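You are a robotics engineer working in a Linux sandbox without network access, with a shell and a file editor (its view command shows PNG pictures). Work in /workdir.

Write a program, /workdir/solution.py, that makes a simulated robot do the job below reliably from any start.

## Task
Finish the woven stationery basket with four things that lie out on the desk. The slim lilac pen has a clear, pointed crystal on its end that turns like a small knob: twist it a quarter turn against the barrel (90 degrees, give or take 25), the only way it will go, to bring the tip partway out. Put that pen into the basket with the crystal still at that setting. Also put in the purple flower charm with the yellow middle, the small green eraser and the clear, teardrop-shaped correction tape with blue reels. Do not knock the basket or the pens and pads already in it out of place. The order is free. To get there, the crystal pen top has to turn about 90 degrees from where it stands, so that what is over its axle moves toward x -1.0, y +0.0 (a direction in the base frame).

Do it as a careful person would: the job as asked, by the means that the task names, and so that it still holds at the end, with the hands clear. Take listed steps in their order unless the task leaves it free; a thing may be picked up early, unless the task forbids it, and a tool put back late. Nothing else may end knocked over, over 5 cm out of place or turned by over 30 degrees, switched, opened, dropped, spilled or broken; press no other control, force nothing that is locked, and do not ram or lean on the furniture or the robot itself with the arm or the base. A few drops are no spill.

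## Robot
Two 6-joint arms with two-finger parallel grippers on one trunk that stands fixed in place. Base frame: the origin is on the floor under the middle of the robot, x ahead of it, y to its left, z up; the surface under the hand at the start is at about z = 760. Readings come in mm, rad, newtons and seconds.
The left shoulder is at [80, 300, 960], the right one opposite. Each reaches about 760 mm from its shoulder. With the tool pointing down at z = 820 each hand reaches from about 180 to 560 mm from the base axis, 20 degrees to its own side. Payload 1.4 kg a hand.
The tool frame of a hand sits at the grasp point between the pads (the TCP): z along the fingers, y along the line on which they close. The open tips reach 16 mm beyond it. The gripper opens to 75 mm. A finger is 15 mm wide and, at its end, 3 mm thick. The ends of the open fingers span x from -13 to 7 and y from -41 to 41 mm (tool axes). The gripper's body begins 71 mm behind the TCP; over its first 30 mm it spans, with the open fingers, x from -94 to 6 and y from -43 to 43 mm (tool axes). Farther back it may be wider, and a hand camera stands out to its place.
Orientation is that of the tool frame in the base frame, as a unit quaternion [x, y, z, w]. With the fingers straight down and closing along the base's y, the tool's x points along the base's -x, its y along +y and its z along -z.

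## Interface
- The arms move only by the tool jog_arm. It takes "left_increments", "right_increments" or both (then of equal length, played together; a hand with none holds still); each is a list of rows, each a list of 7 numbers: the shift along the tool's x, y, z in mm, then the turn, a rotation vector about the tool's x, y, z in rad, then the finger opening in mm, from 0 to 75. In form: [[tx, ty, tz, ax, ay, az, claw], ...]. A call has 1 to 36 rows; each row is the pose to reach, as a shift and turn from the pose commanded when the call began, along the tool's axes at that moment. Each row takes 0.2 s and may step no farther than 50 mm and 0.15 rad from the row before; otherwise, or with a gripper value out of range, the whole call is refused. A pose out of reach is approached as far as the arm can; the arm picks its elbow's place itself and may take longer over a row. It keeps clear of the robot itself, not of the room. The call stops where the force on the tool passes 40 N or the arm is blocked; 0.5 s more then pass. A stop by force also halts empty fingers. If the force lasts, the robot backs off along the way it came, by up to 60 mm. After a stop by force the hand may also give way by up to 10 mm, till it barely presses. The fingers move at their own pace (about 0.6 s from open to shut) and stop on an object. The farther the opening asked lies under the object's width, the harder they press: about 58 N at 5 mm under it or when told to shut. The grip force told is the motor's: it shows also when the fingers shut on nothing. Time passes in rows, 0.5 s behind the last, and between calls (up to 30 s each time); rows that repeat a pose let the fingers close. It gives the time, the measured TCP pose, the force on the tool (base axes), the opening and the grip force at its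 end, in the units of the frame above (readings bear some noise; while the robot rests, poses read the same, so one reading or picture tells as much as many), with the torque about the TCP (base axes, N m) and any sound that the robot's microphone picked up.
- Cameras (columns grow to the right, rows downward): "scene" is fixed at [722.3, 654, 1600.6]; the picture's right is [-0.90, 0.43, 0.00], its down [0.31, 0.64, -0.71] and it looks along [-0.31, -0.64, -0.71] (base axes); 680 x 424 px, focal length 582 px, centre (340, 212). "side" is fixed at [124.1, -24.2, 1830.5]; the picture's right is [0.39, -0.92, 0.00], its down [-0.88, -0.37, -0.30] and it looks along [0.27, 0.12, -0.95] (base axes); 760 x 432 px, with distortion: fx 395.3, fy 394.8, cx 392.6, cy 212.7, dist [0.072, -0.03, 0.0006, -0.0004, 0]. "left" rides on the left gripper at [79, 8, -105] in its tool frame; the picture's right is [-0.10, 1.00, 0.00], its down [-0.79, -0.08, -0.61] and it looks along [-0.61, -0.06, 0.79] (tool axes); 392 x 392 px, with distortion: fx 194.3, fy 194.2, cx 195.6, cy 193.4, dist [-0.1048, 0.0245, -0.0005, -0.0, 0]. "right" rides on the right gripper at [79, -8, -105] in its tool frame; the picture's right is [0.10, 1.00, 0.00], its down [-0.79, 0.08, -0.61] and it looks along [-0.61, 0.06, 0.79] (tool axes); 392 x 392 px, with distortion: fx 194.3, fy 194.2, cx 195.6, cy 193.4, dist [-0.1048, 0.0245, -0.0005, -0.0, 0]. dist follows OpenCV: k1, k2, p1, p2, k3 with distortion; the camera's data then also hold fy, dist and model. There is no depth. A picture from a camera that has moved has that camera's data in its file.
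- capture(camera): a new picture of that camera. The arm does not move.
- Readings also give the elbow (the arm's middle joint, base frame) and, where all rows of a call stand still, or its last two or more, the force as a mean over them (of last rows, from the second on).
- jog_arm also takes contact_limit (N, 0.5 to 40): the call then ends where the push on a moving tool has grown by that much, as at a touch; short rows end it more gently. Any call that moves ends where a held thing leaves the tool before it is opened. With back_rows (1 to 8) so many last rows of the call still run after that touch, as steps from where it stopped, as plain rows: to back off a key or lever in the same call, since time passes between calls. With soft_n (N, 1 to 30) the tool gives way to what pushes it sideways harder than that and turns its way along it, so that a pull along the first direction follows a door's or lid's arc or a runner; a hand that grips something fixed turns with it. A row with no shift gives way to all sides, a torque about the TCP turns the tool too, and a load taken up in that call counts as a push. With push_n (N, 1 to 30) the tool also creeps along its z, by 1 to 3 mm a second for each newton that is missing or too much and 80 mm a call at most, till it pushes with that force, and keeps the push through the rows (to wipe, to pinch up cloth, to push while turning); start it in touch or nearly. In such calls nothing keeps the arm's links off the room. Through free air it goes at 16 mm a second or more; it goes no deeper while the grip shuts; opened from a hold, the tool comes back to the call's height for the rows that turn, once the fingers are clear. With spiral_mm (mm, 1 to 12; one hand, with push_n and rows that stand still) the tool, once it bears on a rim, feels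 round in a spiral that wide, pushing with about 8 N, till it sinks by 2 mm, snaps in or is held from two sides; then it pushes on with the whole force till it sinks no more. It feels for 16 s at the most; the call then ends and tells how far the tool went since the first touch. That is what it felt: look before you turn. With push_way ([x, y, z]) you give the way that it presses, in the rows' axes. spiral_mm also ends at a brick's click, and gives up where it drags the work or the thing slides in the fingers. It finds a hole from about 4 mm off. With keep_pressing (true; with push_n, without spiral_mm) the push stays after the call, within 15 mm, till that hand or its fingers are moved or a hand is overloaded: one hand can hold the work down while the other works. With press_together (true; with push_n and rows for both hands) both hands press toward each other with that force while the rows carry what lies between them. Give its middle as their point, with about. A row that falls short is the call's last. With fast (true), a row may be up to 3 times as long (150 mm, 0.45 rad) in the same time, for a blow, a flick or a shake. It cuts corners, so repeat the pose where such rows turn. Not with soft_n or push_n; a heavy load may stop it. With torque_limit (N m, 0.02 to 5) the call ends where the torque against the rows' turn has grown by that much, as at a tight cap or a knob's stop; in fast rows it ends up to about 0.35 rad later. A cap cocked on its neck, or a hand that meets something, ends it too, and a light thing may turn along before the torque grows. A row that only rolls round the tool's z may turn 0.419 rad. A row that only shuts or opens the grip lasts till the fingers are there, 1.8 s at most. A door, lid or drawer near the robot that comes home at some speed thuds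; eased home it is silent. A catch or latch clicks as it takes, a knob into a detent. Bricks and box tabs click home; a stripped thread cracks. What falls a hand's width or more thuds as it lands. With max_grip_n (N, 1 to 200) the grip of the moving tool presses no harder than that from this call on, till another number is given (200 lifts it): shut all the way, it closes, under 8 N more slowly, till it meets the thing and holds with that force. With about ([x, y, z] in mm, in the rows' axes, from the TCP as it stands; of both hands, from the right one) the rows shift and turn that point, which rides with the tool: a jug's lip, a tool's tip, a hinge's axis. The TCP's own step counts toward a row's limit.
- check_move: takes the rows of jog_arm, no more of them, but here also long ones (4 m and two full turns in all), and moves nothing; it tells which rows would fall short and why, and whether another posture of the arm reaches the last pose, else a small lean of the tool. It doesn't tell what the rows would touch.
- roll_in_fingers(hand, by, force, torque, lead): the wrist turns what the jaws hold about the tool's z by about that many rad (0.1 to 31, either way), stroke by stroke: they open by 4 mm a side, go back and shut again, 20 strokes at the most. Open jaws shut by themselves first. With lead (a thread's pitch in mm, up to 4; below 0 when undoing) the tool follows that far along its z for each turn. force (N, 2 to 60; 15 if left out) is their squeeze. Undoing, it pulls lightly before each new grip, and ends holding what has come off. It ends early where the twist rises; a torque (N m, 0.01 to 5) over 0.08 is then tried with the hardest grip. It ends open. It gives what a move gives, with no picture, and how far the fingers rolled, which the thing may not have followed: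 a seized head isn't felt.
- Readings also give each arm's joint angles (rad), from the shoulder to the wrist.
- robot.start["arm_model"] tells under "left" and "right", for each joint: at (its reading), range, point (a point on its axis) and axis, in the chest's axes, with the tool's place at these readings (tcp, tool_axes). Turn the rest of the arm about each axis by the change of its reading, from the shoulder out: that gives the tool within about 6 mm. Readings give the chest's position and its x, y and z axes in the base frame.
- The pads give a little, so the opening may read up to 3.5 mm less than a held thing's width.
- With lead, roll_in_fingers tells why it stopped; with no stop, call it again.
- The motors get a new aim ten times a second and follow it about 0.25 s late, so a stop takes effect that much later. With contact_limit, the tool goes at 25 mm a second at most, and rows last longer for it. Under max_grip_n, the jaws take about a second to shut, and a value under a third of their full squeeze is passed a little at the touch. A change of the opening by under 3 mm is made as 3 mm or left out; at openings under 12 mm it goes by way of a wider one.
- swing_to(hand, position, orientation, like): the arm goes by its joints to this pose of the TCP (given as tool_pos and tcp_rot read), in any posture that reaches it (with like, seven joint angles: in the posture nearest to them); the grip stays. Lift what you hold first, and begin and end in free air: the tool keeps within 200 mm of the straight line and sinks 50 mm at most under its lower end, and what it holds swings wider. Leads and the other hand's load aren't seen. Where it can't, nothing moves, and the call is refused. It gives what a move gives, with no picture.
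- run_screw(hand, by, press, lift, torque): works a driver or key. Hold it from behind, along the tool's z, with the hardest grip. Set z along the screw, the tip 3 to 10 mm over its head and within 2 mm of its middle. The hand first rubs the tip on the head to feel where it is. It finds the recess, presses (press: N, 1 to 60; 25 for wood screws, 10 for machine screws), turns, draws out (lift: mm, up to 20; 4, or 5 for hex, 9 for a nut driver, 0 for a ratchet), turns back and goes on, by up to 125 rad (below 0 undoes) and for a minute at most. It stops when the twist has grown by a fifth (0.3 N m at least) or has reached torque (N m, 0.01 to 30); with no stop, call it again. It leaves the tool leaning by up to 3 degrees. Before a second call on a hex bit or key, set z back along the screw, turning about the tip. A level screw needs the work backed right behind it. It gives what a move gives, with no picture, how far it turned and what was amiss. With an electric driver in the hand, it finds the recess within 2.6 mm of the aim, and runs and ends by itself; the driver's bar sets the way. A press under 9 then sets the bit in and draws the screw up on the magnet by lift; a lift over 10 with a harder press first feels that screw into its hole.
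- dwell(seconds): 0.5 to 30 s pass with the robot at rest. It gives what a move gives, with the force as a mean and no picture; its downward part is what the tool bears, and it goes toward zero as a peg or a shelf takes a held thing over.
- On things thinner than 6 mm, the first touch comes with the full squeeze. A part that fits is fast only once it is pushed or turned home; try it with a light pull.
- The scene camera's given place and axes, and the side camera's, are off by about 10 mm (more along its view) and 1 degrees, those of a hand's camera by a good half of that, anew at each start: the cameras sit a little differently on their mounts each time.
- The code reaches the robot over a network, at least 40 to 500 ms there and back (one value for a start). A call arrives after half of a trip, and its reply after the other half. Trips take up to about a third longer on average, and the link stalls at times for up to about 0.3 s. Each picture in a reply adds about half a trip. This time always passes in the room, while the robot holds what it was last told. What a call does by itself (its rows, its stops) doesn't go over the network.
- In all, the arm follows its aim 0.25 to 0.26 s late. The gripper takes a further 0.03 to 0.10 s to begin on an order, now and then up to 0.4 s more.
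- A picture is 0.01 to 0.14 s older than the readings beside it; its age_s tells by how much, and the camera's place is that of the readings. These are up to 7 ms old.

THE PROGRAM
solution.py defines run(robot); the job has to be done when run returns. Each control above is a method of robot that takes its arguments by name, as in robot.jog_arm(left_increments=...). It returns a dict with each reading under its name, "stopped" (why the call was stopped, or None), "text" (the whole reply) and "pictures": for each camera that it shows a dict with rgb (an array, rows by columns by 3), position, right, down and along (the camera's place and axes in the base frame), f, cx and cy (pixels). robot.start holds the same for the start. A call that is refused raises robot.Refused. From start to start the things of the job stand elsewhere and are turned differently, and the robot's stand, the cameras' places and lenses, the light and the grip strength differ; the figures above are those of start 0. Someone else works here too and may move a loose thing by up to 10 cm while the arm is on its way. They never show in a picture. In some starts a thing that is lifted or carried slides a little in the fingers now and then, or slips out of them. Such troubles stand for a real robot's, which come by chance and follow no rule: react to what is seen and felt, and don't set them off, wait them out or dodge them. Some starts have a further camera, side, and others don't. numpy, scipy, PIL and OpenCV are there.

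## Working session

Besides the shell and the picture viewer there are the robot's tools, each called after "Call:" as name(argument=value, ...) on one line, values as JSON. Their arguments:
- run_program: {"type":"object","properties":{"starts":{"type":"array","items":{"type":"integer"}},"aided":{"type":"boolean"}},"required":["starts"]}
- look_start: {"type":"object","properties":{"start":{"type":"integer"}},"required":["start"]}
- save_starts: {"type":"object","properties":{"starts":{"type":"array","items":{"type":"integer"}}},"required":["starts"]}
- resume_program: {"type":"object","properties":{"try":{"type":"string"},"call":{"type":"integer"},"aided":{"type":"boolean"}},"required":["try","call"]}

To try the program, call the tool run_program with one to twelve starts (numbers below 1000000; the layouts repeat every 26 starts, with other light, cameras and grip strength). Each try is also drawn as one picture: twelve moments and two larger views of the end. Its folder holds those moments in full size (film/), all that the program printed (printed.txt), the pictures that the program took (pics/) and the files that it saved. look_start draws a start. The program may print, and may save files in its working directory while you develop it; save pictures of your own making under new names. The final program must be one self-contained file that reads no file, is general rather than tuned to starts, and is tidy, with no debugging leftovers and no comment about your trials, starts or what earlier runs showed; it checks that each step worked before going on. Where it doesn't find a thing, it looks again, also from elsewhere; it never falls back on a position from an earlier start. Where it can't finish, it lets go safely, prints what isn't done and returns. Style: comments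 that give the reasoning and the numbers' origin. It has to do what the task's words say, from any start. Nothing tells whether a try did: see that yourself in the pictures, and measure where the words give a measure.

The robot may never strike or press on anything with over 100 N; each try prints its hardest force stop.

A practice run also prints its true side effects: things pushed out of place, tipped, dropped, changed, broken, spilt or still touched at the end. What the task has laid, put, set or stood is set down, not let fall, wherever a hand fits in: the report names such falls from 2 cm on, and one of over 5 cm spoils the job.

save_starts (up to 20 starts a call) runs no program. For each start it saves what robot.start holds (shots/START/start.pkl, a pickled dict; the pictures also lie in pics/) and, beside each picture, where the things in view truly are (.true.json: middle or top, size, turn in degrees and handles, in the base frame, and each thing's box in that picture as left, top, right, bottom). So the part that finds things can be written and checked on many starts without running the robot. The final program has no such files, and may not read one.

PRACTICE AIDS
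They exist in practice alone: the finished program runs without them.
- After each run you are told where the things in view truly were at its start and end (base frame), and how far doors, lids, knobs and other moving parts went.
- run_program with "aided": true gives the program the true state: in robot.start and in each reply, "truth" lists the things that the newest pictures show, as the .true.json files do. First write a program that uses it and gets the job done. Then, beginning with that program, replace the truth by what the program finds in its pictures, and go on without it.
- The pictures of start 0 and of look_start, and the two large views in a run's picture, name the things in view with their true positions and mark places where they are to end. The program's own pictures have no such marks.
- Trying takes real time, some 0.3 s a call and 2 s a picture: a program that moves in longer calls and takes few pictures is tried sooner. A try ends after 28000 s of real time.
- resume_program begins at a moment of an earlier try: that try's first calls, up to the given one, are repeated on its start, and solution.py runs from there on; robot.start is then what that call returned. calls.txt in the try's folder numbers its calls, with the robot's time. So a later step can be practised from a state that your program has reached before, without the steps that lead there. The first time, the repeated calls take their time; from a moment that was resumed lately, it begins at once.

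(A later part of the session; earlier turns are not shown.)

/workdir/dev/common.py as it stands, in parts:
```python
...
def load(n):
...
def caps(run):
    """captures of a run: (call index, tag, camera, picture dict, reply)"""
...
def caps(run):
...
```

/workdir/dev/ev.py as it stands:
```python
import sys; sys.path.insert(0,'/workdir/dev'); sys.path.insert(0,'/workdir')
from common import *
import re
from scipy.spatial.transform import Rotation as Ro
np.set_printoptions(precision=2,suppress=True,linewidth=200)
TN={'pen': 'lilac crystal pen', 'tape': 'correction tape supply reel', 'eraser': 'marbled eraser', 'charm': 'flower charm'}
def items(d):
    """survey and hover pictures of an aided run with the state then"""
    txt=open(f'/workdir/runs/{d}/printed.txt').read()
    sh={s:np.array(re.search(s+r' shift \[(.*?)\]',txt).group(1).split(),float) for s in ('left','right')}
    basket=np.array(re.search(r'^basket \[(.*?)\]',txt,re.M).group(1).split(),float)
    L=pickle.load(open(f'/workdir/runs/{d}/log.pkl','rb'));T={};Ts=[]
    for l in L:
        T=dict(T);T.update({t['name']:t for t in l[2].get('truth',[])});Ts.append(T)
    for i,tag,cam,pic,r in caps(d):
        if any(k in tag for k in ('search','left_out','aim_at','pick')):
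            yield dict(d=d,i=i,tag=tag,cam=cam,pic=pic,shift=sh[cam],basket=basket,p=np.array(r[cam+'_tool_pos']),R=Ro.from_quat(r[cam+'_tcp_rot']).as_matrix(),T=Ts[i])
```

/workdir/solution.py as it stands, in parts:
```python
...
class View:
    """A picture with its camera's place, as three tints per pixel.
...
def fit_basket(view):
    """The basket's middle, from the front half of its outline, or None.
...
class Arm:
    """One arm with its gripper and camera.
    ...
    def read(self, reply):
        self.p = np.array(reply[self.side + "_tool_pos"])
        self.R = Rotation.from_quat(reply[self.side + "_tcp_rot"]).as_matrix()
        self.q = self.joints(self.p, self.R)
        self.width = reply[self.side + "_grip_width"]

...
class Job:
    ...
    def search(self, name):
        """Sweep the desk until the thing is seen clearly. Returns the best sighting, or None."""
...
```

```bash
cd /workdir/dev; cat > t19.py <<'E'
from ev import *
import solution as S
class Fake:
    def __init__(s,st): s.start=st
    def swing_to(s,**k): return s.start
def show(d,side,rng):
    L=pickle.load(open(f'/workdir/runs/{d}/log.pkl','rb'));arm=S.Arm(Fake(L[0][2]),side)
    for i in rng:
        n,kw,r,tag=L[i]
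        if n=='capture': continue
        arm.read(r);j=np.array(r[side+'_joint angles'])
        print(i,tag[-32:].ljust(32),len(kw.get(side+'_increments',[])),arm.p,'mine',np.degrees(arm.q).round(1),'read',np.degrees(j[[0,1,3,4]]).round(1),r[side+'_force'],r['text'].split('\n')[-1][:110] if 'joints allow' not in r['text'].split('\n')[-1] and 'chest' not in r['text'].split('\n')[-1] else '')
show('014_start17','left',range(42,54))
show('014_start17','right',range(275,290))
show('014_start0','left',range(95,108))
s,T=load(0);print(T['woven basket']['size'])
E
python t19.py
```

```text
42 pt>stow>place>travel>follow>send 20 [731.7 -26.2 961.7] mine [-26.8  72.3  12.6  28.7 -11.1  87.2] read [26.7 72.1 26.8 14.8] [-14.6, 6.4, 0.6] 
43 pt>stow>place>settle>follow>send 2 [728.3 -20.  920.6] mine [-26.3  73.8  14.9  29.7 -11.8  87.7] read [26.3 73.6 29.3 15.5] [-3.6, 2.3, -2.8] 
44 pt>stow>place>settle>follow>send 2 [730.1 -20.8 920.5] mine [-26.3  74.8  13.4  29.8 -11.8  87.7] read [26.3 74.7 27.2 16. ] [13.1, -6.6, -1.7] stopped in row 2 (left hand): the force on the tool passed its limit at 40 N (the readings are from after the 
45 ow>place>settle>follow>send>sync 0 [728.6 -19.9 910.8] mine [-26.2  75.2  13.8  30.1 -11.9  87.8] read [26.3 74.8 28.4 16. ] [-2.6, 0.5, -0.5] stops so far: 1, the hardest at 40 N
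46  attempt>recover>sync            0 [728.2 -20.  911.8] mine [-26.3  74.8  14.3  29.9 -11.9  87.7] read [26.3 74.7 28.4 15.9] [-4.2, 2.2, -1.3] stops so far: 1, the hardest at 40 N
47 >recover>park>travel>follow>send 0 [728.2 -20.  912. ] mine [-26.3  74.8  14.3  29.9 -11.9  87.7] read [26.3 74.7 28.4 15.9] [-4.6, 1.7, -0.8] stops so far: 1, the hardest at 40 N
48  attempt>recover>sync            0 [728.3 -19.7 909.8] mine [-26.3  75.1  14.1  30.  -11.8  87.7] read [26.3 74.9 28.3 16. ] [-4.1, 1.8, 0.1] stops so far: 1, the hardest at 40 N
49 t>recover>lay>travel>follow>send 19 [356.6 171.  817.9] mine [-29.9  26.4  96.8  57.2  -0.1  55.7] read [ 29.8  26.5 110.5  43.5] [3.2, -1.0, -1.5] stops so far: 1, the hardest at 40 N
50 pt>recover>lay>slide>follow>send 4 [359.5 169.3 794.5] mine [-29.9  29.1  99.   51.3  -0.2  55.7] read [ 29.9  29.  112.8  37.5] [-0.3, -0.5, 1.4] stops so far: 1, the hardest at 40 N
51 recover>lay>touch_down>stay>send 14 [359.2 168.8 779.3] mine [-30.   31.2  99.9  48.2  -0.2  55.6] read [ 30.   31.2 113.8  34.3] [-0.6, 0.0, 5.5] stops so far: 1, the hardest at 40 N
52 cover>lay>release>grip>stay>send 6 [349.9 169.7 780.6] mine [-30.2  31.   99.9  50.3  -0.9  55.1] read [ 30.2  31.  113.7  36.5] [-0.3, -1.8, 6.3] stops so far: 1, the hardest at 40 N
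53 over>lay>shift>slide>follow>send 5 [353.1 169.4 809.9] mine [-30.2  27.1  97.9  55.6  -0.6  55.1] read [ 30.2  27.1 111.7  41.8] [-0.5, -0.5, -1.6] stops so far: 1, the hardest at 40 N
275 pt>stow>place>travel>follow>send 17 [700.4 -68.9 912.3] mine [16.4 67.7 15.8 51.  -0.5 77. ] read [16.4 67.9 29.2 37.4] [-9.2, -3.6, -0.6] stops so far: 4, the hardest at 40 N
276 pt>stow>place>settle>follow>send 2 [699.6 -66.4 911.6] mine [16.6 68.3 14.7 51.8 -0.6 77. ] read [16.6 68.  29.2 37.4] [-7.7, -2.7, 0.1] stops so far: 4, the hardest at 40 N
277 pt>stow>place>settle>follow>send 2 [699.6 -66.3 911.6] mine [16.6 68.3 14.6 51.8 -0.6 77. ] read [16.6 68.  29.2 37.4] [-7.2, -4.0, -1.7] stops so far: 4, the hardest at 40 N
278 pt>stow>place>settle>follow>send 2 [697.3 -60.5 904.7] mine [16.9 68.2 16.5 50.2  0.5 77.1] read [16.9 68.  30.7 36.1] [-10.9, -3.4, -1.6] stops so far: 4, the hardest at 40 N
280  attempt>stow>place>follow>send  9 [697.4 -60.3 905.3] mine [16.9 67.9 17.2 49.7  0.5 77. ] read [16.9 68.  30.6 36.1] [-3.1, -1.0, -1.4] stops so far: 4, the hardest at 40 N
281 >stow>place>touch_down>stay>send 14 [697.5 -60.2 905.4] mine [16.9 68.  16.9 49.8  0.5 77. ] read [16.9 68.  30.6 36.1] [-3.5, -0.2, -1.1] stops so far: 4, the hardest at 40 N
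282  attempt>stow>place>follow>send  5 [695.4 -67.2 953. ] mine [16.9 68.8  4.6 60.2 -1.7 76.5] read [16.9 68.9 18.1 46.6] [-4.3, -2.0, -4.7] stops so far: 4, the hardest at 40 N
283  attempt>recover>sync            0 [694.6 -65.3 954. ] mine [17.  68.7  4.7 60.1 -1.3 76.5] read [17.  68.9 18.1 46.6] [-1.5, -1.8, -3.3] stops so far: 4, the hardest at 40 N
284 >search>sweep>travel>follow>send 0 [699.1 -52.8 976.9] mine [17.4 68.1  3.8 57.5  0.5 76.9] read [17.5 69.2 15.3 44.9] [0.5, -0.9, -2.1] stops so far: 4, the hardest at 40 N
286 w>search>park>travel>follow>send 0 [699.  -52.6 978.1] mine [17.4 68.4  3.  58.   0.5 76.9] read [17.5 69.2 15.2 45. ] [1.4, -0.6, -2.2] stops so far: 4, the hardest at 40 N
287 attempt>stow>pick>grip>stay>send 0 [699.  -52.5 978.6] mine [17.5 69.8  0.  59.5  0.5 77. ] read [17.5 69.1 15.2 45. ] [0.2, 0.2, -0.6] stops so far: 4, the hardest at 40 N
288 w>pick>aim_at>travel>follow>send 0 [699.2 -52.6 979.1] mine [17.5 68.5  2.6 58.1  0.5 76.9] read [17.5 69.2 14.9 45.1] [0.4, -0.5, -1.1] stops so far: 4, the hardest at 40 N
95 ch>sweep>park>travel>follow>send 16 [333.9 399.4 938.6] mine [19.8 14.5 83.8 81.7  0.1  0.2] read [-19.8  14.6  97.6  68. ] [3.7, 1.1, 0.4] 
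96 >search>sweep>travel>follow>send 0 [333.8 399.5 938.6] mine [19.8 14.5 83.8 81.7  0.1  0.2] read [-19.8  14.6  97.6  68. ] [2.0, 0.4, 1.3] 
98 >search>sweep>travel>follow>send 0 [333.7 399.5 938.6] mine [19.8 14.6 83.7 81.8  0.2  0.2] read [-19.8  14.6  97.6  68. ] [3.3, 0.5, 0.0] 
100 >search>sweep>travel>follow>send 0 [333.7 399.4 938.7] mine [19.8 14.6 83.7 81.9  0.2  0.2] read [-19.8  14.6  97.6  68. ] [2.3, 0.6, 0.4] 
102 >search>sweep>travel>follow>send 0 [333.6 399.4 938.7] mine [19.8 14.6 83.8 81.9  0.2  0.2] read [-19.8  14.6  97.6  68. ] [3.7, 0.9, -0.2] 
104 ch>sweep>park>travel>follow>send 0 [333.6 399.3 938.7] mine [19.8 14.6 83.8 81.9  0.2  0.2] read [-19.8  14.5  97.6  68. ] [3.0, 1.3, -0.3] 
105 >search>sweep>travel>follow>send 6 [236.5 433.4 939.7] mine [ 36.9  -0.3 100.4  80.3   0.1  -0. ] read [-37.   -0.2 114.1  66.6] [2.1, 0.9, 1.0] 
107 w>search>park>travel>follow>send 6 [331.9 399.4 940. ] mine [20.2 13.7 84.5 81.5 -0.2  0. ] read [-20.2  13.7  98.2  67.8] [-5.5, -2.0, -2.1] 
[411.0, 393.0, 98.0]
```

```bash
cd /workdir/dev; cat > t20.py <<'E'
from ev import *
import solution as S, glob
class Fake:
    def __init__(s,st): s.start=st
    def swing_to(s,**k): return s.start
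for d in sorted(glob.glob('/workdir/runs/01[2-4]_*')):
    L=pickle.load(open(d+'/log.pkl','rb'));k=0
    for i,(n,kw,r,tag) in enumerate(L):
        if 'pick>touch_down' in tag:
            side='left' if 'left_increments' in kw else 'right';arm=S.Arm(Fake(L[0][2]),side);arm.read(r);p0=np.array(L[i-1][2][side+'_tool_pos'])
            t=r['text'].split('\n')[-1];k+=1
            if k<6: print(d[-11:],i,side,'r %.0f'%np.linalg.norm((arm.p-arm.shoulder)[:2]),'z %.1f -> %.1f'%(p0[2],arm.p[2]),'f0',L[i-1][2][side+'_force'][2],'f',r[side+'_force'][2],'dt %.1f'%(r['time_s']-L[i-1][2]['time_s']),'then',L[i+1][2][side+'_grip_width'],t[:150] if 'chest' not in t else '')
E
python t20.py
cat > t21.py <<'E'
from ev import *
import solution as S, glob
from multiprocessing import Pool
def work(d):
    txt=open(f'/workdir/runs/{d}/printed.txt').read()
    sh={s:np.array(re.search(s+r' shift \[(.*?)\]',txt).group(1).split(),float) for s in ('left','right')};sh['scene']=np.zeros(3)
    true=np.array(re.search(r'true \[(.*?)\]',txt).group(1).split(),float)
    C=[c for c in caps(d) if 'prepare' in c[1]];out={}
    for rr,fr in ((196,173),(196,165),(196,158),(200,165),(192,165)):
        S.RIM_RADIUS,S.FOOT_RADIUS=rr,fr
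        out[rr,fr]=[(c[2],S.fit_basket(S.View(c[3],sh[c[2]]))) for c in C]
        out[rr,fr]=[(c,(f-true)[:2] if f is not None else np.full(2,np.nan)) for c,f in out[rr,fr]]
    return out
if __name__=='__main__':
    with Pool(2) as P: R=P.map(work,['013_start3','013_start10','013_start0','013_start13','014_start1','014_start17','014_start25'])
    for k in R[0]:
        for cams in (('scene',),('left','right')):
            e=np.array([f for r in R for c,f in r[k] if c in cams]);print(k,cams,np.nanmedian(e,0),np.nanstd(e,0),np.isnan(e[:,0]).sum())
E
python t21.py
```

```text
/012_start2 36 right r 348 z 797.6 -> 777.3 f0 -0.6 f 3.8 dt 3.6 then 6.2 
/012_start3 36 right r 354 z 797.8 -> 775.6 f0 1.4 f 4.1 dt 3.4 then 6.2 
/012_start4 31 right r 377 z 798.1 -> 777.1 f0 0.4 f 5.5 dt 3.7 then 6.3 
/013_start0 31 right r 355 z 796.5 -> 775.0 f0 1.4 f 4.2 dt 3.6 then 29.5 
/013_start0 75 left r 175 z 797.8 -> 786.7 f0 0.1 f 1.6 dt 3.5 then 24.2 
/013_start0 101 left r 245 z 797.3 -> 779.5 f0 1.2 f 1.6 dt 3.5 then 46.1 
/013_start0 137 left r 456 z 795.5 -> 779.3 f0 -0.5 f 4.4 dt 3.5 then 6.7 
013_start10 30 right r 457 z 798.4 -> 774.5 f0 0.8 f 4.8 dt 3.6 then 29.6 
013_start10 76 left r 234 z 797.8 -> 782.9 f0 1.6 f 2.3 dt 3.6 then 24.9 
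013_start10 106 left r 325 z 797.3 -> 774.0 f0 1.6 f 4.2 dt 3.5 then 44.4 
013_start10 135 left r 481 z 797.1 -> 777.5 f0 1.2 f 3.5 dt 3.6 then 6.1 
013_start13 58 right r 171 z 798.5 -> 788.2 f0 -0.1 f 1.7 dt 3.5 then 29.3 
013_start13 84 left r 334 z 798.6 -> 776.1 f0 1.6 f 4.1 dt 3.6 then 24.8 
013_start13 118 right r 533 z 802.0 -> 782.6 f0 -0.8 f 4.5 dt 3.5 then 44.5 
013_start13 148 right r 374 z 797.6 -> 779.6 f0 0.8 f 4.4 dt 3.4 then 46.1 
013_start13 174 right r 279 z 797.6 -> 779.2 f0 0.4 f 1.1 dt 3.5 then 6.1 
/013_start3 30 right r 415 z 797.6 -> 776.0 f0 1.2 f 4.1 dt 3.5 then 30.5 
/013_start3 66 left r 465 z 797.1 -> 777.2 f0 0.1 f 3.7 dt 3.4 then 26.6 
/013_start3 99 right r 425 z 796.3 -> 777.0 f0 0.5 f 4.7 dt 3.4 then 44.4 
/013_start3 125 right r 348 z 796.0 -> 775.4 f0 2.0 f 4.5 dt 3.4 then 6.2 
/014_start0 39 left r 255 z 796.2 -> 779.0 f0 -0.1 f 2.3 dt 3.5 then 46.2 
/014_start0 71 right r 355 z 797.1 -> 775.0 f0 0.9 f 4.8 dt 3.5 then 29.5 
/014_start0 118 left r 173 z 797.0 -> 787.2 f0 -0.7 f 1.6 dt 3.5 then 0.0 
/014_start0 158 left r 172 z 798.2 -> 789.0 f0 -0.8 f 1.4 dt 3.5 then 0.0 
/014_start0 198 left r 172 z 798.5 -> 788.6 f0 -0.4 f 1.3 dt 3.5 then 0.0 
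/014_start1 37 right r 535 z 798.4 -> 779.2 f0 -0.7 f 3.4 dt 3.4 then 44.4 
/014_start1 62 right r 533 z 785.6 -> 779.9 f0 0.0 f 5.1 dt 3.4 then 44.4 
/014_start1 95 right r 531 z 798.0 -> 780.4 f0 0.8 f 5.1 dt 3.4 then 45.9 
/014_start1 122 right r 338 z 797.7 -> 775.4 f0 1.7 f 3.6 dt 3.4 then 29.4 
/014_start1 149 left r 314 z 797.6 -> 775.7 f0 0.8 f 3.6 dt 3.3 then 24.9 
014_start17 37 left r 327 z 797.4 -> 780.0 f0 -1.2 f 2.4 dt 3.6 then 45.2 
014_start17 121 left r 331 z 797.7 -> 782.0 f0 -1.2 f 5.0 dt 3.6 then 46.0 stops so far: 1, the hardest at 40 N
014_start17 161 left r 337 z 798.5 -> 782.0 f0 -1.3 f 4.8 dt 3.7 then 45.6 stops so far: 2, the hardest at 40 N
014_start17 243 left r 334 z 796.7 -> 782.1 f0 1.3 f 5.2 dt 3.6 then 45.6 stops so far: 3, the hardest at 40 N
014_start17 270 right r 492 z 797.0 -> 778.3 f0 -1.2 f 3.7 dt 3.7 then 30.0 stops so far: 4, the hardest at 40 N
014_start25 34 left r 411 z 797.2 -> 777.1 f0 0.6 f 5.5 dt 3.3 then 46.5 
014_start25 61 right r 227 z 798.5 -> 783.5 f0 0.9 f 1.8 dt 3.4 then 29.4 
014_start25 89 left r 464 z 798.0 -> 776.3 f0 0.5 f 4.1 dt 3.3 then 24.8 
(196, 173) ('scene',) [  6. -14.] [10.7 18.5] 0
(196, 173) ('left', 'right') [10.  -3.5] [12.5 13.7] 5
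(196, 165) ('scene',) [  6. -17.] [11.3 18.3] 0
(196, 165) ('left', 'right') [2.5 0. ] [12.4 14.5] 5
(196, 158) ('scene',) [  6.  -15.5] [11.1 19.4] 0
(196, 158) ('left', 'right') [-2.  1.] [18.2 16.2] 7
(200, 165) ('scene',) [ 13.  -12.5] [11.5 17.9] 0
(200, 165) ('left', 'right') [4.5 0.8] [14.9 14.7] 6
(192, 165) ('scene',) [  1.5 -17. ] [11.1 18.9] 0
(192, 165) ('left', 'right') [-1.5 -2. ] [12.4 14. ] 5
```

```bash
cd /workdir; cat dev/build.sh; cat dev/p1_base.py; cat dev/shim.py
```

```text
#!/bin/bash
cd /workdir
if [ "$1" = final ]; then cat dev/p[1-4]_*.py | grep -v '#DEV' > solution.py; else cat dev/p[1-4]_*.py dev/shim.py > solution.py; fi
python -m py_compile solution.py
"""Put the pen, the charm, the eraser and the correction tape into the basket.

Each thing is found with a hand camera, picked from the desk and set down on
the basket's contents. On the way one hand holds the pen by its barrel while
the other turns the crystal. Units are mm, rad and N, in the base frame.
"""
from collections import namedtuple
from itertools import product

import cv2
import numpy as np
from scipy import ndimage
from scipy.spatial.transform import Rotation

UP = np.array([0.0, 0.0, 1.0])
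DESK = 760.0
TIPS = 16.0  # the fingertips reach this far beyond the TCP

# The basket as measured in pictures: a round wall, pens and pads lying in its
# front half, and tall pads standing at its back.
RIM_RADIUS, RIM_Z = 196.0, 828.0  # where the wall is widest
FOOT_RADIUS = 173.0
CONTENTS_Z = 778.0

# The pen, in mm from its tip. Only the barrel stays still when the crystal turns.
PEN_GRIP, BARREL_END, LILAC_END, CRYSTAL_AT = 42.0, 81.0, 128.0, 150.0

# width: across the grip. opening: of the fingers around it. squeeze: N.
# ends: how far it reaches along its axis from the grip. ways: how many grips,
# evenly spaced round the vertical, are alike.
Thing = namedtuple("Thing", "width opening squeeze ends ways")
THINGS = {
    "pen": Thing(6.5, 34.0, 60.0, (-PEN_GRIP, 162.0 - PEN_GRIP), 2),
    "tape": Thing(30.0, 56.0, 25.0, (-16.0, 52.0), 2),
    "eraser": Thing(25.0, 50.0, 20.0, (-20.0, 20.0), 2),
    "charm": Thing(45.0, 69.0, 25.0, (-24.0, 24.0), 10),
}

# misfit: the relative error of the patch's size against the thing's.
Sighting = namedtuple("Sighting", "misfit grip axis")
CLEAR, LIKELY = 0.2, 0.3

QUARTER_TURN = np.pi / 2
TURN_SLACK = np.radians(12)  # half of what the task allows
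SHUT = 2.0  # a smaller opening means that the fingers are empty
ATTEMPTS = 6


class Trouble(Exception):
    """A step did not work; the hands have to be freed and the step redone."""


# ---------------------------------------------------------------- geometry

def unit(v):
    return v / np.linalg.norm(v, axis=-1, keepdims=True)


def turn(axis, angle):
    return Rotation.from_rotvec(np.multiply.outer(angle, unit(axis))).as_matrix()


def frame(z, x):
    """The tool orientation with its fingers along z and its x nearest to x."""
    x = unit(x - z * np.dot(x, z))
    return np.column_stack([x, np.cross(z, x), z])


def steps(half, step):
    return np.arange(-half, half + step / 2, step)


def hand_points(opening):
    """Points on the outside of a gripper, in its tool frame."""
    finger = [(2, 3, 16), (6, 7, -10), (-20, 7, -10), (6, 16, -31), (-35, 16, -31),
              *((x, 26, -55) for x in (4, -30, -65)), (-94, 24, -65)]
    fingers = [(x, side * (opening / 2 + y), z) for x, y, z in finger for side in (1, -1)]
    body = product((6, -27, -60, -94), (-43, 0, 43), (-71, -86, -101))
    motor = [(-44 + 31 * np.cos(a), 31 * np.sin(a), z)
             for a in np.radians(range(0, 360, 45)) for z in range(-115, -210, -18)]
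    camera = product((30, 63, 95), (-24, 24), (-92, -121))
    return np.array([*fingers, *body, *motor, *camera], float)


class Basket:
    def __init__(self, middle):
        self.middle = middle
        self.spots = []  # where things have been set down in it

    def ground(self, points):
        """The height of the desk or the basket under each point.

        The rim, 840 high at radius 175, is taken 10 mm thicker all round for
        the errors of cameras and arms. The standing pads are a steep slope
        behind the middle that begins earlier on the left.
        """
        dx, dy = points[..., 0] - self.middle[0], points[..., 1] - self.middle[1]
        radius = np.hypot(dx, dy)
        height = np.interp(radius, [125, 138, 146, 158, 192, 204, 212, 225],
                           [CONTENTS_Z, 826, 842, 851, 851, 842, 826, DESK])
        pads = 3 * np.maximum(dx - 25, np.minimum(dx + 15, dy - 65))
        height = np.where((radius < 240) & (pads > 0), np.maximum(height, CONTENTS_Z + pads), height)
        for spot in self.spots:
            near = np.linalg.norm((points - spot)[..., :2], axis=-1) < 40
            height = np.where(near, np.maximum(height, CONTENTS_Z + 12), height)
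        return height

    def clearance(self, p, R, hull):
        """How far the hull could sink from each pose before it meets something."""
        points = p[..., None, :] + hull @ np.swapaxes(R, -1, -2)
        return (points[..., 2] - self.ground(points)).min(-1)



# ---- development logging ----
import pickle as _pickle, traceback as _tb
np.set_printoptions(precision=1, suppress=True, linewidth=200, legacy='1.25')
class _Proxy:
    def __init__(s, robot):
        s._r = robot; s.start = robot.start; s.Refused = robot.Refused
        s.log = [('start', {}, robot.start, '')]; s.last = dict(robot.start); s.tag = ''
        s.T = {t['name']: t for t in robot.start.get('truth', [])}
    def __getattr__(s, name):
        f = getattr(s._r, name)
        def call(**kw):
            r = f(**kw)
            s.last.update({k: v for k, v in r.items() if k not in ('pictures',)})
            s.T.update({t['name']: t for t in r.get('truth', [])})
            stack = [fr.name for fr in _tb.extract_stack()[:-1] if fr.filename.endswith('solution.py')]
            s.log.append((name, kw, dict(s.last, pictures={c: {k: v for k, v in p.items() if k != 'rgb'} for c, p in r.get('pictures', {}).items()}), s.tag + ' ' + '>'.join(stack[2:])))
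            if r.get('stopped'): print('   [stopped]', len(s.log) - 1, r['stopped'])
            return r
        return call
    def true(s, name):
        return np.array(s.T[name]['centre']) if name in s.T else np.full(3, np.nan)
    def thing(s, name):
        return s.true({'pen': 'lilac crystal pen', 'tape': 'correction tape supply reel', 'eraser': 'marbled eraser', 'charm': 'flower charm'}[name])
    def crystal(s):
        if 'crystal pen top' not in s.T: return np.zeros(3), np.zeros(3), 0
        t = s.T['crystal pen top']; a = np.array(t['centre']) - s.true('lilac crystal pen'); a = unit(a / 88 + np.array(t['axis']))
        return np.array(t['centre']) + 19 * a, a, t['now']
    def held(s, arm, name=None):
        name = name or arm.held
        if not s.T: return '#%d' % (len(s.log) - 1)
        fresh = [t['name'] for t in s.last.get('truth', [])]
        return '#%d true %s in tool %s %s' % (len(s.log) - 1, s.thing(name), (s.thing(name) - arm.p) @ arm.R, '' if any(name in f for f in fresh) else 'STALE')
_run = run
def run(robot):
    global DEV
    p = DEV = _Proxy(robot)
    try:
        _run(p)
        if p.T:
            first = {}
            for _, _, r, _ in p.log:
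                for t in r.get('truth', []): first.setdefault(t['name'], t)
            p.capture(camera='scene')
            mv = [(n, np.linalg.norm(p.true(n) - t['centre']), (p.T[n].get('yaw', 0) - t.get('yaw', 0) + 180) % 360 - 180) for n, t in first.items()]
            print('MOVED', [(n, round(d), round(a)) for n, d, a in mv if (d > 2 or abs(a) > 3) and not any(k in n for k in ('crystal', 'correction', 'charm', 'marbled'))])
    finally:
        p.log[0] = ('start', {}, dict(robot.start, pictures={c: {k: v for k, v in q.items() if k != 'rgb'} for c, q in robot.start['pictures'].items()}), '')
        _pickle.dump(p.log, open('log.pkl', 'wb'))
```

```bash
cd /workdir; cat dev/p2_see.py
```

```text
# ------------------------------------------------------------------ seeing

class View:
    """A picture with its camera's place, as three tints per pixel.

    The tints are logarithms: purple against green, blue against amber, and
    brightness. Exposure and colour cast then only add constants, which drop
    out when the desk's own tints are taken away.
    """

    def __init__(self, picture, shift=np.zeros(3)):
        self.axes = np.array([picture["right"], picture["down"], picture["along"]])
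        self.position = np.array(picture["position"]) + shift @ self.axes
        self.focal = np.array([picture["f"], picture.get("fy", picture["f"])])
        self.centre = np.array([picture["cx"], picture["cy"]]) - 0.5
        self.k1, self.k2 = picture.get("dist", (0.0, 0.0))[:2]
        smooth = cv2.GaussianBlur(picture["rgb"].astype(np.float32), (0, 0), 0.9)
        r, g, b = cv2.split(np.log(smooth + 6))  # the 6 tames the grain in shadows
        self.tints = np.dstack([(r + b) / 2 - g, b - r, g])

    def sample(self, points):
        """The tints at a 2-D array of points in the room; NaN outside the picture."""
        c = (points - self.position) @ self.axes.T
        n = c[..., :2] / np.maximum(c[..., 2:], 1e-3)
        r2 = np.minimum((n * n).sum(-1, keepdims=True), 4)
        pixels = self.centre + self.focal * n * (1 + self.k1 * r2 + self.k2 * r2 * r2)
        return cv2.remap(self.tints, np.clip(pixels, -9, 9999).astype(np.float32), None,
                         cv2.INTER_LINEAR, borderValue=(np.nan,) * 3)


def best_offset(score, rounds, dimensions):
    """Maximise score(offsets) over ever finer grids, given as (half width, step)."""
    best = np.zeros(3)
    for half, step in rounds:
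        axes = [steps(half, step)] * dimensions + [[0.0]] * (3 - dimensions)
        offsets = best + np.array(list(product(*axes)))
        scores = score(offsets[:, None], step)
        best = offsets[scores.argmax()]
    return best, scores.max()


def fit_fingers(view, p, R):
    """How far the camera sits from its stated place, judged by the open fingers.

    The dark fingers' edges, traced from pictures, are moved until the picture
    is brighter just outside them than just inside. Returns the camera's shift
    in its own axes and the contrast found.
    """
    z, knots = np.linspace(-36, 12, 25), (-36, -20, 0, 12)
    inner = np.column_stack([np.interp(z, knots, (-37, -29, -16, -3.5)), np.full(25, 37.5), z])
    outer = np.column_stack([np.full(25, 5.5), np.interp(z, knots, (57, 49.7, 43.6, 42)), z])
    edges = p + np.vstack([inner, outer, inner * (1, -1, 1), outer * (1, -1, 1)]) @ R.T
    outward = np.repeat((-1, 1, 1, -1), 25)[:, None] * R[:, 1]

    def contrast(shifts, step):
        gap = (0.7 + 0.7 * step) * outward
        rise = view.sample(edges - shifts + gap) - view.sample(edges - shifts - gap)
        return np.nan_to_num(rise[..., 2]).mean(1)

    shift, score = best_offset(contrast, ((21, 3), (4, 1), (1, 0.25)), 3)
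    return view.axes @ shift, score


def fit_basket(view):
    """The basket's middle, from the front half of its outline, or None.

    The weave is more amber and brighter than the desk. Seen at a slant, the
    foot of the wall stands out beyond the rim on the near side.
    """
    ahead = np.array([680.0, 0.0, RIM_Z])
    angles = np.radians(np.arange(80, 281, 2))
    outward = np.column_stack([np.cos(angles), np.sin(angles), 0 * angles])
    scale = (view.position[2] - RIM_Z) / (view.position[2] - DESK - 5)

    def outline(offsets, step):
        middles = ahead + offsets
        foot = scale * FOOT_RADIUS + (1 - scale) * ((view.position - middles) * outward).sum(-1)
        radius = np.maximum(RIM_RADIUS, foot)[..., None]
        inside, outside = (view.sample(middles + (radius + gap) * outward)
                           for gap in (-3 - step, 3 + step))
        return np.clip(np.nan_to_num((inside - outside) @ (0, -2.5, 1)), -1, 1).mean(1)

    offset, score = best_offset(outline, ((270, 6), (9, 1.5)), 2)
    return ahead + offset if score > 0.35 else None


def disc(radius):
    return cv2.getStructuringElement(cv2.MORPH_ELLIPSE, (2 * radius + 1,) * 2)


def blobs(mask):
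    """Each patch of a 1 mm grid: cells about its middle, middle, axis, length, width."""
    closed = cv2.morphologyEx(mask.astype(np.uint8), cv2.MORPH_CLOSE, disc(3))
    labels, _ = ndimage.label(ndimage.binary_fill_holes(closed))
    for label, box in enumerate(ndimage.find_objects(labels), 1):
        cells = np.argwhere(labels[box] == label) + (box[0].start, box[1].start)
        if len(cells) > 120:
            middle = cells.mean(0)
            spread, axes = np.linalg.eigh(np.cov(cells.T))
            width, length = np.sqrt(12 * spread + 1)  # of a rectangle with this spread
            yield cells - middle, middle, axes[:, 1], length, width


def misfit(*ratios):
    return np.abs(np.log(ratios)).max()


# The finders take the desk's tints on a 1 mm grid. Their thresholds are half
# of each thing's tint; their sizes are those of its patch in a clear view.

def find_eraser(purple, blue, bright):
    for _, middle, axis, length, width in blobs((purple < -0.3) & (blue > 0.1)):
        yield Sighting(misfit(length / 36, width / 27), middle, axis)


def find_charm(purple, blue, bright):
    for cells, middle, _, length, width in blobs(purple > 0.06):
        # With five petals the fifth moment points along one. A grip across
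        # that line has a petal's side under each pad.
        petal = np.angle(((cells @ (1, 1j)) ** 5).sum()) / 5
        yield Sighting(misfit(length / 44, width / 42), middle, np.array([np.cos(petal), np.sin(petal)]))


def find_pen(purple, blue, bright):
    spots = cv2.blur(bright, (7, 7)) - cv2.blur(bright, (29, 29))
    for _, middle, axis, length, width in blobs(purple > 0.11):
        # The axis is to point at the crystal, a bright spot 17 mm beyond one end.
        ends = middle + np.outer((1, -1), (length / 2 + 17) * axis)
        ahead, behind = ndimage.map_coordinates(spots, ends.T, order=1)
        axis = axis * np.sign(ahead - behind)
        if abs(ahead - behind) > 0.15:
            grip = middle + (PEN_GRIP - LILAC_END / 2) * axis
            yield Sighting(misfit(length / 133, (width / 11) ** 0.4), grip, axis)


def find_tape(purple, blue, bright):
    blue = np.minimum(blue, cv2.morphologyEx(blue, cv2.MORPH_TOPHAT, disc(16)) + 0.05)
    hub, ring = np.pad(disc(4), 6), disc(10) - np.pad(disc(6), 4)
    reels = cv2.filter2D(0.6 * blue - bright, -1, hub / hub.sum() - ring / ring.sum())
    for _, middle, axis, length, width in blobs((blue > 0.3) & (np.abs(purple) < 0.1)):
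        # The case is widest, and is gripped, at the cream reel with the blue hub.
        near = np.linalg.norm(np.indices(reels.shape).T - middle, axis=-1).T < 33
        reel = np.unravel_index((reels * near).argmax(), reels.shape)
        if reels[reel] > 0.22 and blue[near].max() > 0.5:  # white paper reaches 0.4
            yield Sighting(misfit(length / 48, width / 15) / 2.5, reel, axis * np.sign(axis @ (middle - reel)))


FINDERS = {"pen": find_pen, "tape": find_tape, "eraser": find_eraser, "charm": find_charm}


def find(view, name, basket, around, half):
    """The best sighting of a thing on the desk within `half` of a place, or None."""
    x, y = np.meshgrid(around[0] + steps(half, 1), around[1] + steps(half, 1), indexing="ij")
    points = np.dstack([x, y, np.full_like(x, DESK + (4 if name == "pen" else 8))])
    tints = view.sample(points)
    # Leave out what lies beyond the desk's edge (480 mm before the basket's
    # middle), what is too far off to make out, and all that is seen through
    # the basket, whose contents come in the same colours.
    desk = np.isfinite(tints[..., 0]) & (np.hypot(x - view.position[0], y - view.position[1]) < 330)
    desk &= (basket[0] - 500 < x) & (x < basket[0] - 30) & (np.abs(y - basket[1]) < 600)
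    for z in (770, 840, 920):
        share = min((z - DESK) / (view.position[2] - DESK), 1)
        desk &= np.hypot(*(points + share * (view.position - points) - basket).T[:2]).T > 170
    if not desk.any():
        return None
    dark = desk & (tints[..., 2] <= np.median(tints[desk, 2]))
    tints = np.where(desk[..., None], tints - np.median(tints[dark], 0), 0)
    best = min(FINDERS[name](*cv2.split(tints.astype(np.float32))), key=lambda s: s.misfit, default=None)
    if best is None:
        return None
    return Sighting(best.misfit, np.array([*(points[0, 0, :2] + best.grip), DESK]), np.array([*best.axis, 0.0]))


def find_shaft(view, near, axis):
    """The end of a held pen's lilac shaft and its direction, or None.

    The end is expected at `near`, the shaft running up to it along `axis`.
    Both are found on the sheet through that line that faces the camera.
    """
    sheet = np.array([axis, unit(np.cross(axis, near - view.position))])
    corner = near + (-90, -50) @ sheet
    purple = view.sample(corner + np.indices((160, 101)).transpose(1, 2, 0) @ sheet)[..., 0]
    shafts = [(cells, middle, along * np.sign(along[0]))
              for cells, middle, along, length, width in blobs(purple - np.nanmedian(purple) > 0.13)
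              if length > 25 and width < 18 and abs(along[0]) > 0.8]
    if not shafts:
        return None
    cells, middle, along = max(shafts, key=lambda shaft: shaft[1][0])
    return corner + (middle + along * np.percentile(cells @ along, 99)) @ sheet, along @ sheet


def locate_crystal(views, crystal, axis):
    """A held pen's crystal and axis, from views round that axis, or None.

    `crystal` and `axis` are where they are expected. The clear crystal hardly
    shows, so this goes by the lilac shaft: each view gives a ray to the
    shaft's end and a plane through its length.
    """
    rays, planes = [], []
    for view in views:
        shaft = find_shaft(view, crystal - (CRYSTAL_AT - LILAC_END) * axis, axis)
        if shaft:
            ray = unit(shaft[0] - view.position)
            rays.append((np.eye(3) - np.outer(ray, ray), view.position))
            planes.append(unit(np.cross(ray, shaft[1])))
    if len(rays) < 2:
        return None
    end = np.linalg.solve(sum(off for off, _ in rays), sum(off @ camera for off, camera in rays))
    print('   residuals', [np.linalg.norm(off @ (end - camera)) for off, camera in rays])  #DEV
    found = np.linalg.svd(planes)[2][2]
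    found *= np.sign(found @ axis)
    if max(np.linalg.norm(off @ (end - camera)) for off, camera in rays) > 8 or found @ axis < 0.9:
        return None
    return end + (CRYSTAL_AT - LILAC_END) * found, found
```

```bash
cd /workdir; cat dev/p3_arm.py
```

```text
# ------------------------------------------------------------------ moving

class Arm:
    """One arm with its gripper and camera.

    Moves are planned in joint angles: azimuth, lift, elbow bend, and the
    wrist's pitch, yaw and roll. jog_arm takes steps from the last command, so
    the command is tracked here as `aim` (where the arm should be) plus `trim`
    (what is added to make up for friction and sag).
    """

    # The ranges of arm_model in these angles; the elbow is kept a little bent.
    LOW = np.array([-2.0, -1.5, 0.12, -1.296, -1.536, -2.059])
    HIGH = np.array([2.0, 2.0, 2.80, 1.776, 1.536, 2.059])

    def __init__(self, robot, side):
        self.robot, self.side = robot, side
        self.sign = 1 if side == "left" else -1
        model = robot.start["arm_model"][side]
        point, tool = np.array(model["point"]), np.array(model["tool_axes"])
        wrist = point[6] + tool[2] * np.dot(point[5] - point[6], tool[2])
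        self.shoulder = np.array([*point[0, :2], point[1, 2]]) + robot.start["chest position"]
        self.offset = np.linalg.norm((point[1] - point[0])[:2])
        self.links = np.linalg.norm([point[3] - point[1], point[4] - point[3], wrist - point[4]], axis=1)
        self.tcp = tool @ (model["tcp"] - wrist)
        self.opening = 75.0
        self.held = None  # the name of what it holds
        self.load = np.zeros((0, 3))  # that thing's tail and head, in the tool frame
        self.camera_shift = np.zeros(3)
        self.home = self.stance(0.35 * self.sign, 290, 940, 0)
        self.read(robot.start)
        self.sync()

    def joints(self, p, R):
        x, z = R[..., 0], R[..., 2]
        wrist = p - R @ self.tcp - self.shoulder
        azimuth = np.arctan2(wrist[..., 1], wrist[..., 0])
        out = np.stack([np.cos(azimuth), np.sin(azimuth), 0 * azimuth], -1)
        yaw = np.arcsin(np.clip(np.sum(z * np.cross(UP, out), -1), -1, 1))
        pitch = np.arctan2(np.sum(z * out, -1), z[..., 2] + 0 * azimuth) % (2 * np.pi)
        x0 = np.cos(pitch)[..., None] * out - np.sin(pitch)[..., None] * UP
        roll = np.arctan2(np.sum(np.cross(x0, x) * z, -1), np.sum(x0 * x, -1))
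        a, b, c = self.links
        r = np.hypot(wrist[..., 0], wrist[..., 1]) - self.offset - c * np.sin(pitch)
        h = wrist[..., 2] - c * np.cos(pitch)
        # Out of reach, the bend comes out as 0, which is outside its range.
        bend = np.arccos(np.clip((r * r + h * h - a * a - b * b) / (2 * a * b), -1, 1))
        lift = np.arctan2(r, h) - np.arctan2(b * np.sin(bend), a + b * np.cos(bend))
        return np.stack([azimuth, lift, bend, pitch - lift - bend, yaw, roll], -1)

    def pose(self, q):
        out = np.stack([np.cos(q[..., 0]), np.sin(q[..., 0]), 0 * q[..., 0]], -1)
        angles = np.cumsum(q[..., 1:4], -1)[..., None]
        along = np.sin(angles) * out[..., None, :] + np.cos(angles) * UP
        wrist = self.shoulder + self.offset * out + self.links @ along
        yaw, roll, side = q[..., 4:5], q[..., 5:6], np.cross(UP, out)
        z = np.cos(yaw) * along[..., 2, :] + np.sin(yaw) * side
        x0 = np.cross(side, along[..., 2, :])
        x = np.cos(roll) * x0 + np.sin(roll) * np.cross(z, x0)
        R = np.stack([x, np.cross(z, x), z], -1)
        return wrist + R @ self.tcp, R

    def slack(self, q):
        """The least angle between a joint and the end of its range."""
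        return np.minimum(q - self.LOW, self.HIGH - q).min(-1)

    def bearing(self, p):
        return np.arctan2(p[1] - self.shoulder[1], p[0] - self.shoulder[0])

    def stance(self, azimuth, radius, z, tilt):
        """Joints for a TCP so placed about the shoulder, the fingers leaning outward."""
        p = np.array([*(self.shoulder[:2] + radius * np.array([np.cos(azimuth), np.sin(azimuth)])), z])
        return self.joints(p, Rotation.from_euler("ZY", [azimuth, np.pi - tilt]).as_matrix())

    def read(self, reply):
        self.p = np.array(reply[self.side + "_tool_pos"])
        self.R = Rotation.from_quat(reply[self.side + "_tcp_rot"]).as_matrix()
        self.q = self.joints(self.p, self.R)
        self.width = reply[self.side + "_grip_width"]

    def sync(self):
        """Make the command known again, by commanding the pose that is read."""
        self.aim, self.trim = self.q, np.zeros(6)
        self.read(self.robot.swing_to(hand=self.side, position=self.p.tolist(),
                                      orientation=Rotation.from_matrix(self.R).as_quat().tolist()))

    def send(self, commands, **options):
        last = self.aim + self.trim
        for rows in np.array_split(commands, -(-len(commands) // 30)):
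            (p0, R0), (p, R) = self.pose(last), self.pose(rows)
            increments = np.column_stack([(p - p0) @ R0, Rotation.from_matrix(R0.T @ R).as_rotvec(),
                                          np.full(len(rows), self.opening)])
            reply = self.robot.jog_arm(**{self.side + "_increments": increments.tolist()}, **options)
            self.read(reply)
            if reply["stopped"]:
                self.sync()
                raise Trouble(reply["stopped"])
            if self.held and self.width < SHUT:
                self.sync()
                raise Trouble(f"the {self.held} has slipped out of the fingers")
            last = rows[-1]

    def follow(self, path, trim=None, step=25.0):
        """Go through joint angles, `step` mm or a like turn to the row, and come to rest."""
        if self.slack(path[-1]) < 0:
            raise Trouble(f"a pose is out of the {self.side} arm's reach")
        trim = self.trim if trim is None else trim
        path = np.vstack([self.aim, path])
        path = np.clip(path + np.linspace(self.trim, trim, len(path)), self.LOW, self.HIGH)
        p, R = self.pose(path)
        turns = Rotation.from_matrix(R[:-1].transpose(0, 2, 1) @ R[1:]).magnitude()
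        way = np.maximum(np.linalg.norm(np.diff(p, axis=0), axis=1), 250 * turns)
        rows = np.r_[0, np.cumsum(way / step + 1e-9)]
        at = np.r_[np.linspace(0, rows[-1], int(rows[-1]) + 2)[1:], rows[-1]]
        commands = np.column_stack([np.interp(at, rows, angles) for angles in path.T])
        self.send(commands)
        self.aim, self.trim = commands[-1] - trim, trim

    def slide(self, p, R=None, step=15.0):
        """Move the TCP along a straight line."""
        p0, R0 = self.pose(self.aim)
        share = np.linspace(0, 1, 21)[1:, None]
        spin = Rotation.from_matrix(R0.T @ (R0 if R is None else R)).as_rotvec()
        self.follow(self.joints(p0 + share * (p - p0), R0 @ Rotation.from_rotvec(share * spin).as_matrix()), step=step)

    def shift(self, by, step=15.0):
        self.slide(self.pose(self.aim)[0] + by, step=step)

    def settle(self):
        """Add to the command what friction and sag keep the joints short of the aim."""
        for _ in range(3):
            if np.linalg.norm(self.p - self.pose(self.aim)[0]) < 1.5:
                break
            self.follow(self.aim[None], np.clip(self.trim + 0.8 * (self.aim - self.q), -0.05, 0.05))

    def stay(self, rows, **options):
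        self.send(np.array([self.aim + self.trim] * rows), **options)

    def grip(self, opening, squeeze=200.0):
        self.opening = float(np.clip(opening, 0, 75))
        self.stay(6, max_grip_n=squeeze)

    def release(self, opening):
        self.held, self.load = None, np.zeros((0, 3))
        self.grip(opening)

    def touch_down(self):
        """Creep straight down, 45 mm at most, until the tool bears lightly on something."""
        self.stay(14, push_n=2.0, push_way=(-UP @ self.R).tolist())

    def back_off(self):
        """Draw the fingers straight back, up to 70 mm, as far as the joints allow."""
        p, R = self.pose(self.aim)
        path = self.joints(p - np.outer(range(5, 71, 5), R[:, 2]), R)
        path = path[np.cumprod(self.slack(path) > 0) > 0]
        if len(path):
            self.follow(path, step=15)

    def hull(self):
        return np.vstack([hand_points(self.width), self.load])

    def picture(self):
        return self.robot.capture(camera=self.side)["pictures"][self.side]

    def look(self):
        return View(self.picture(), self.camera_shift)
```

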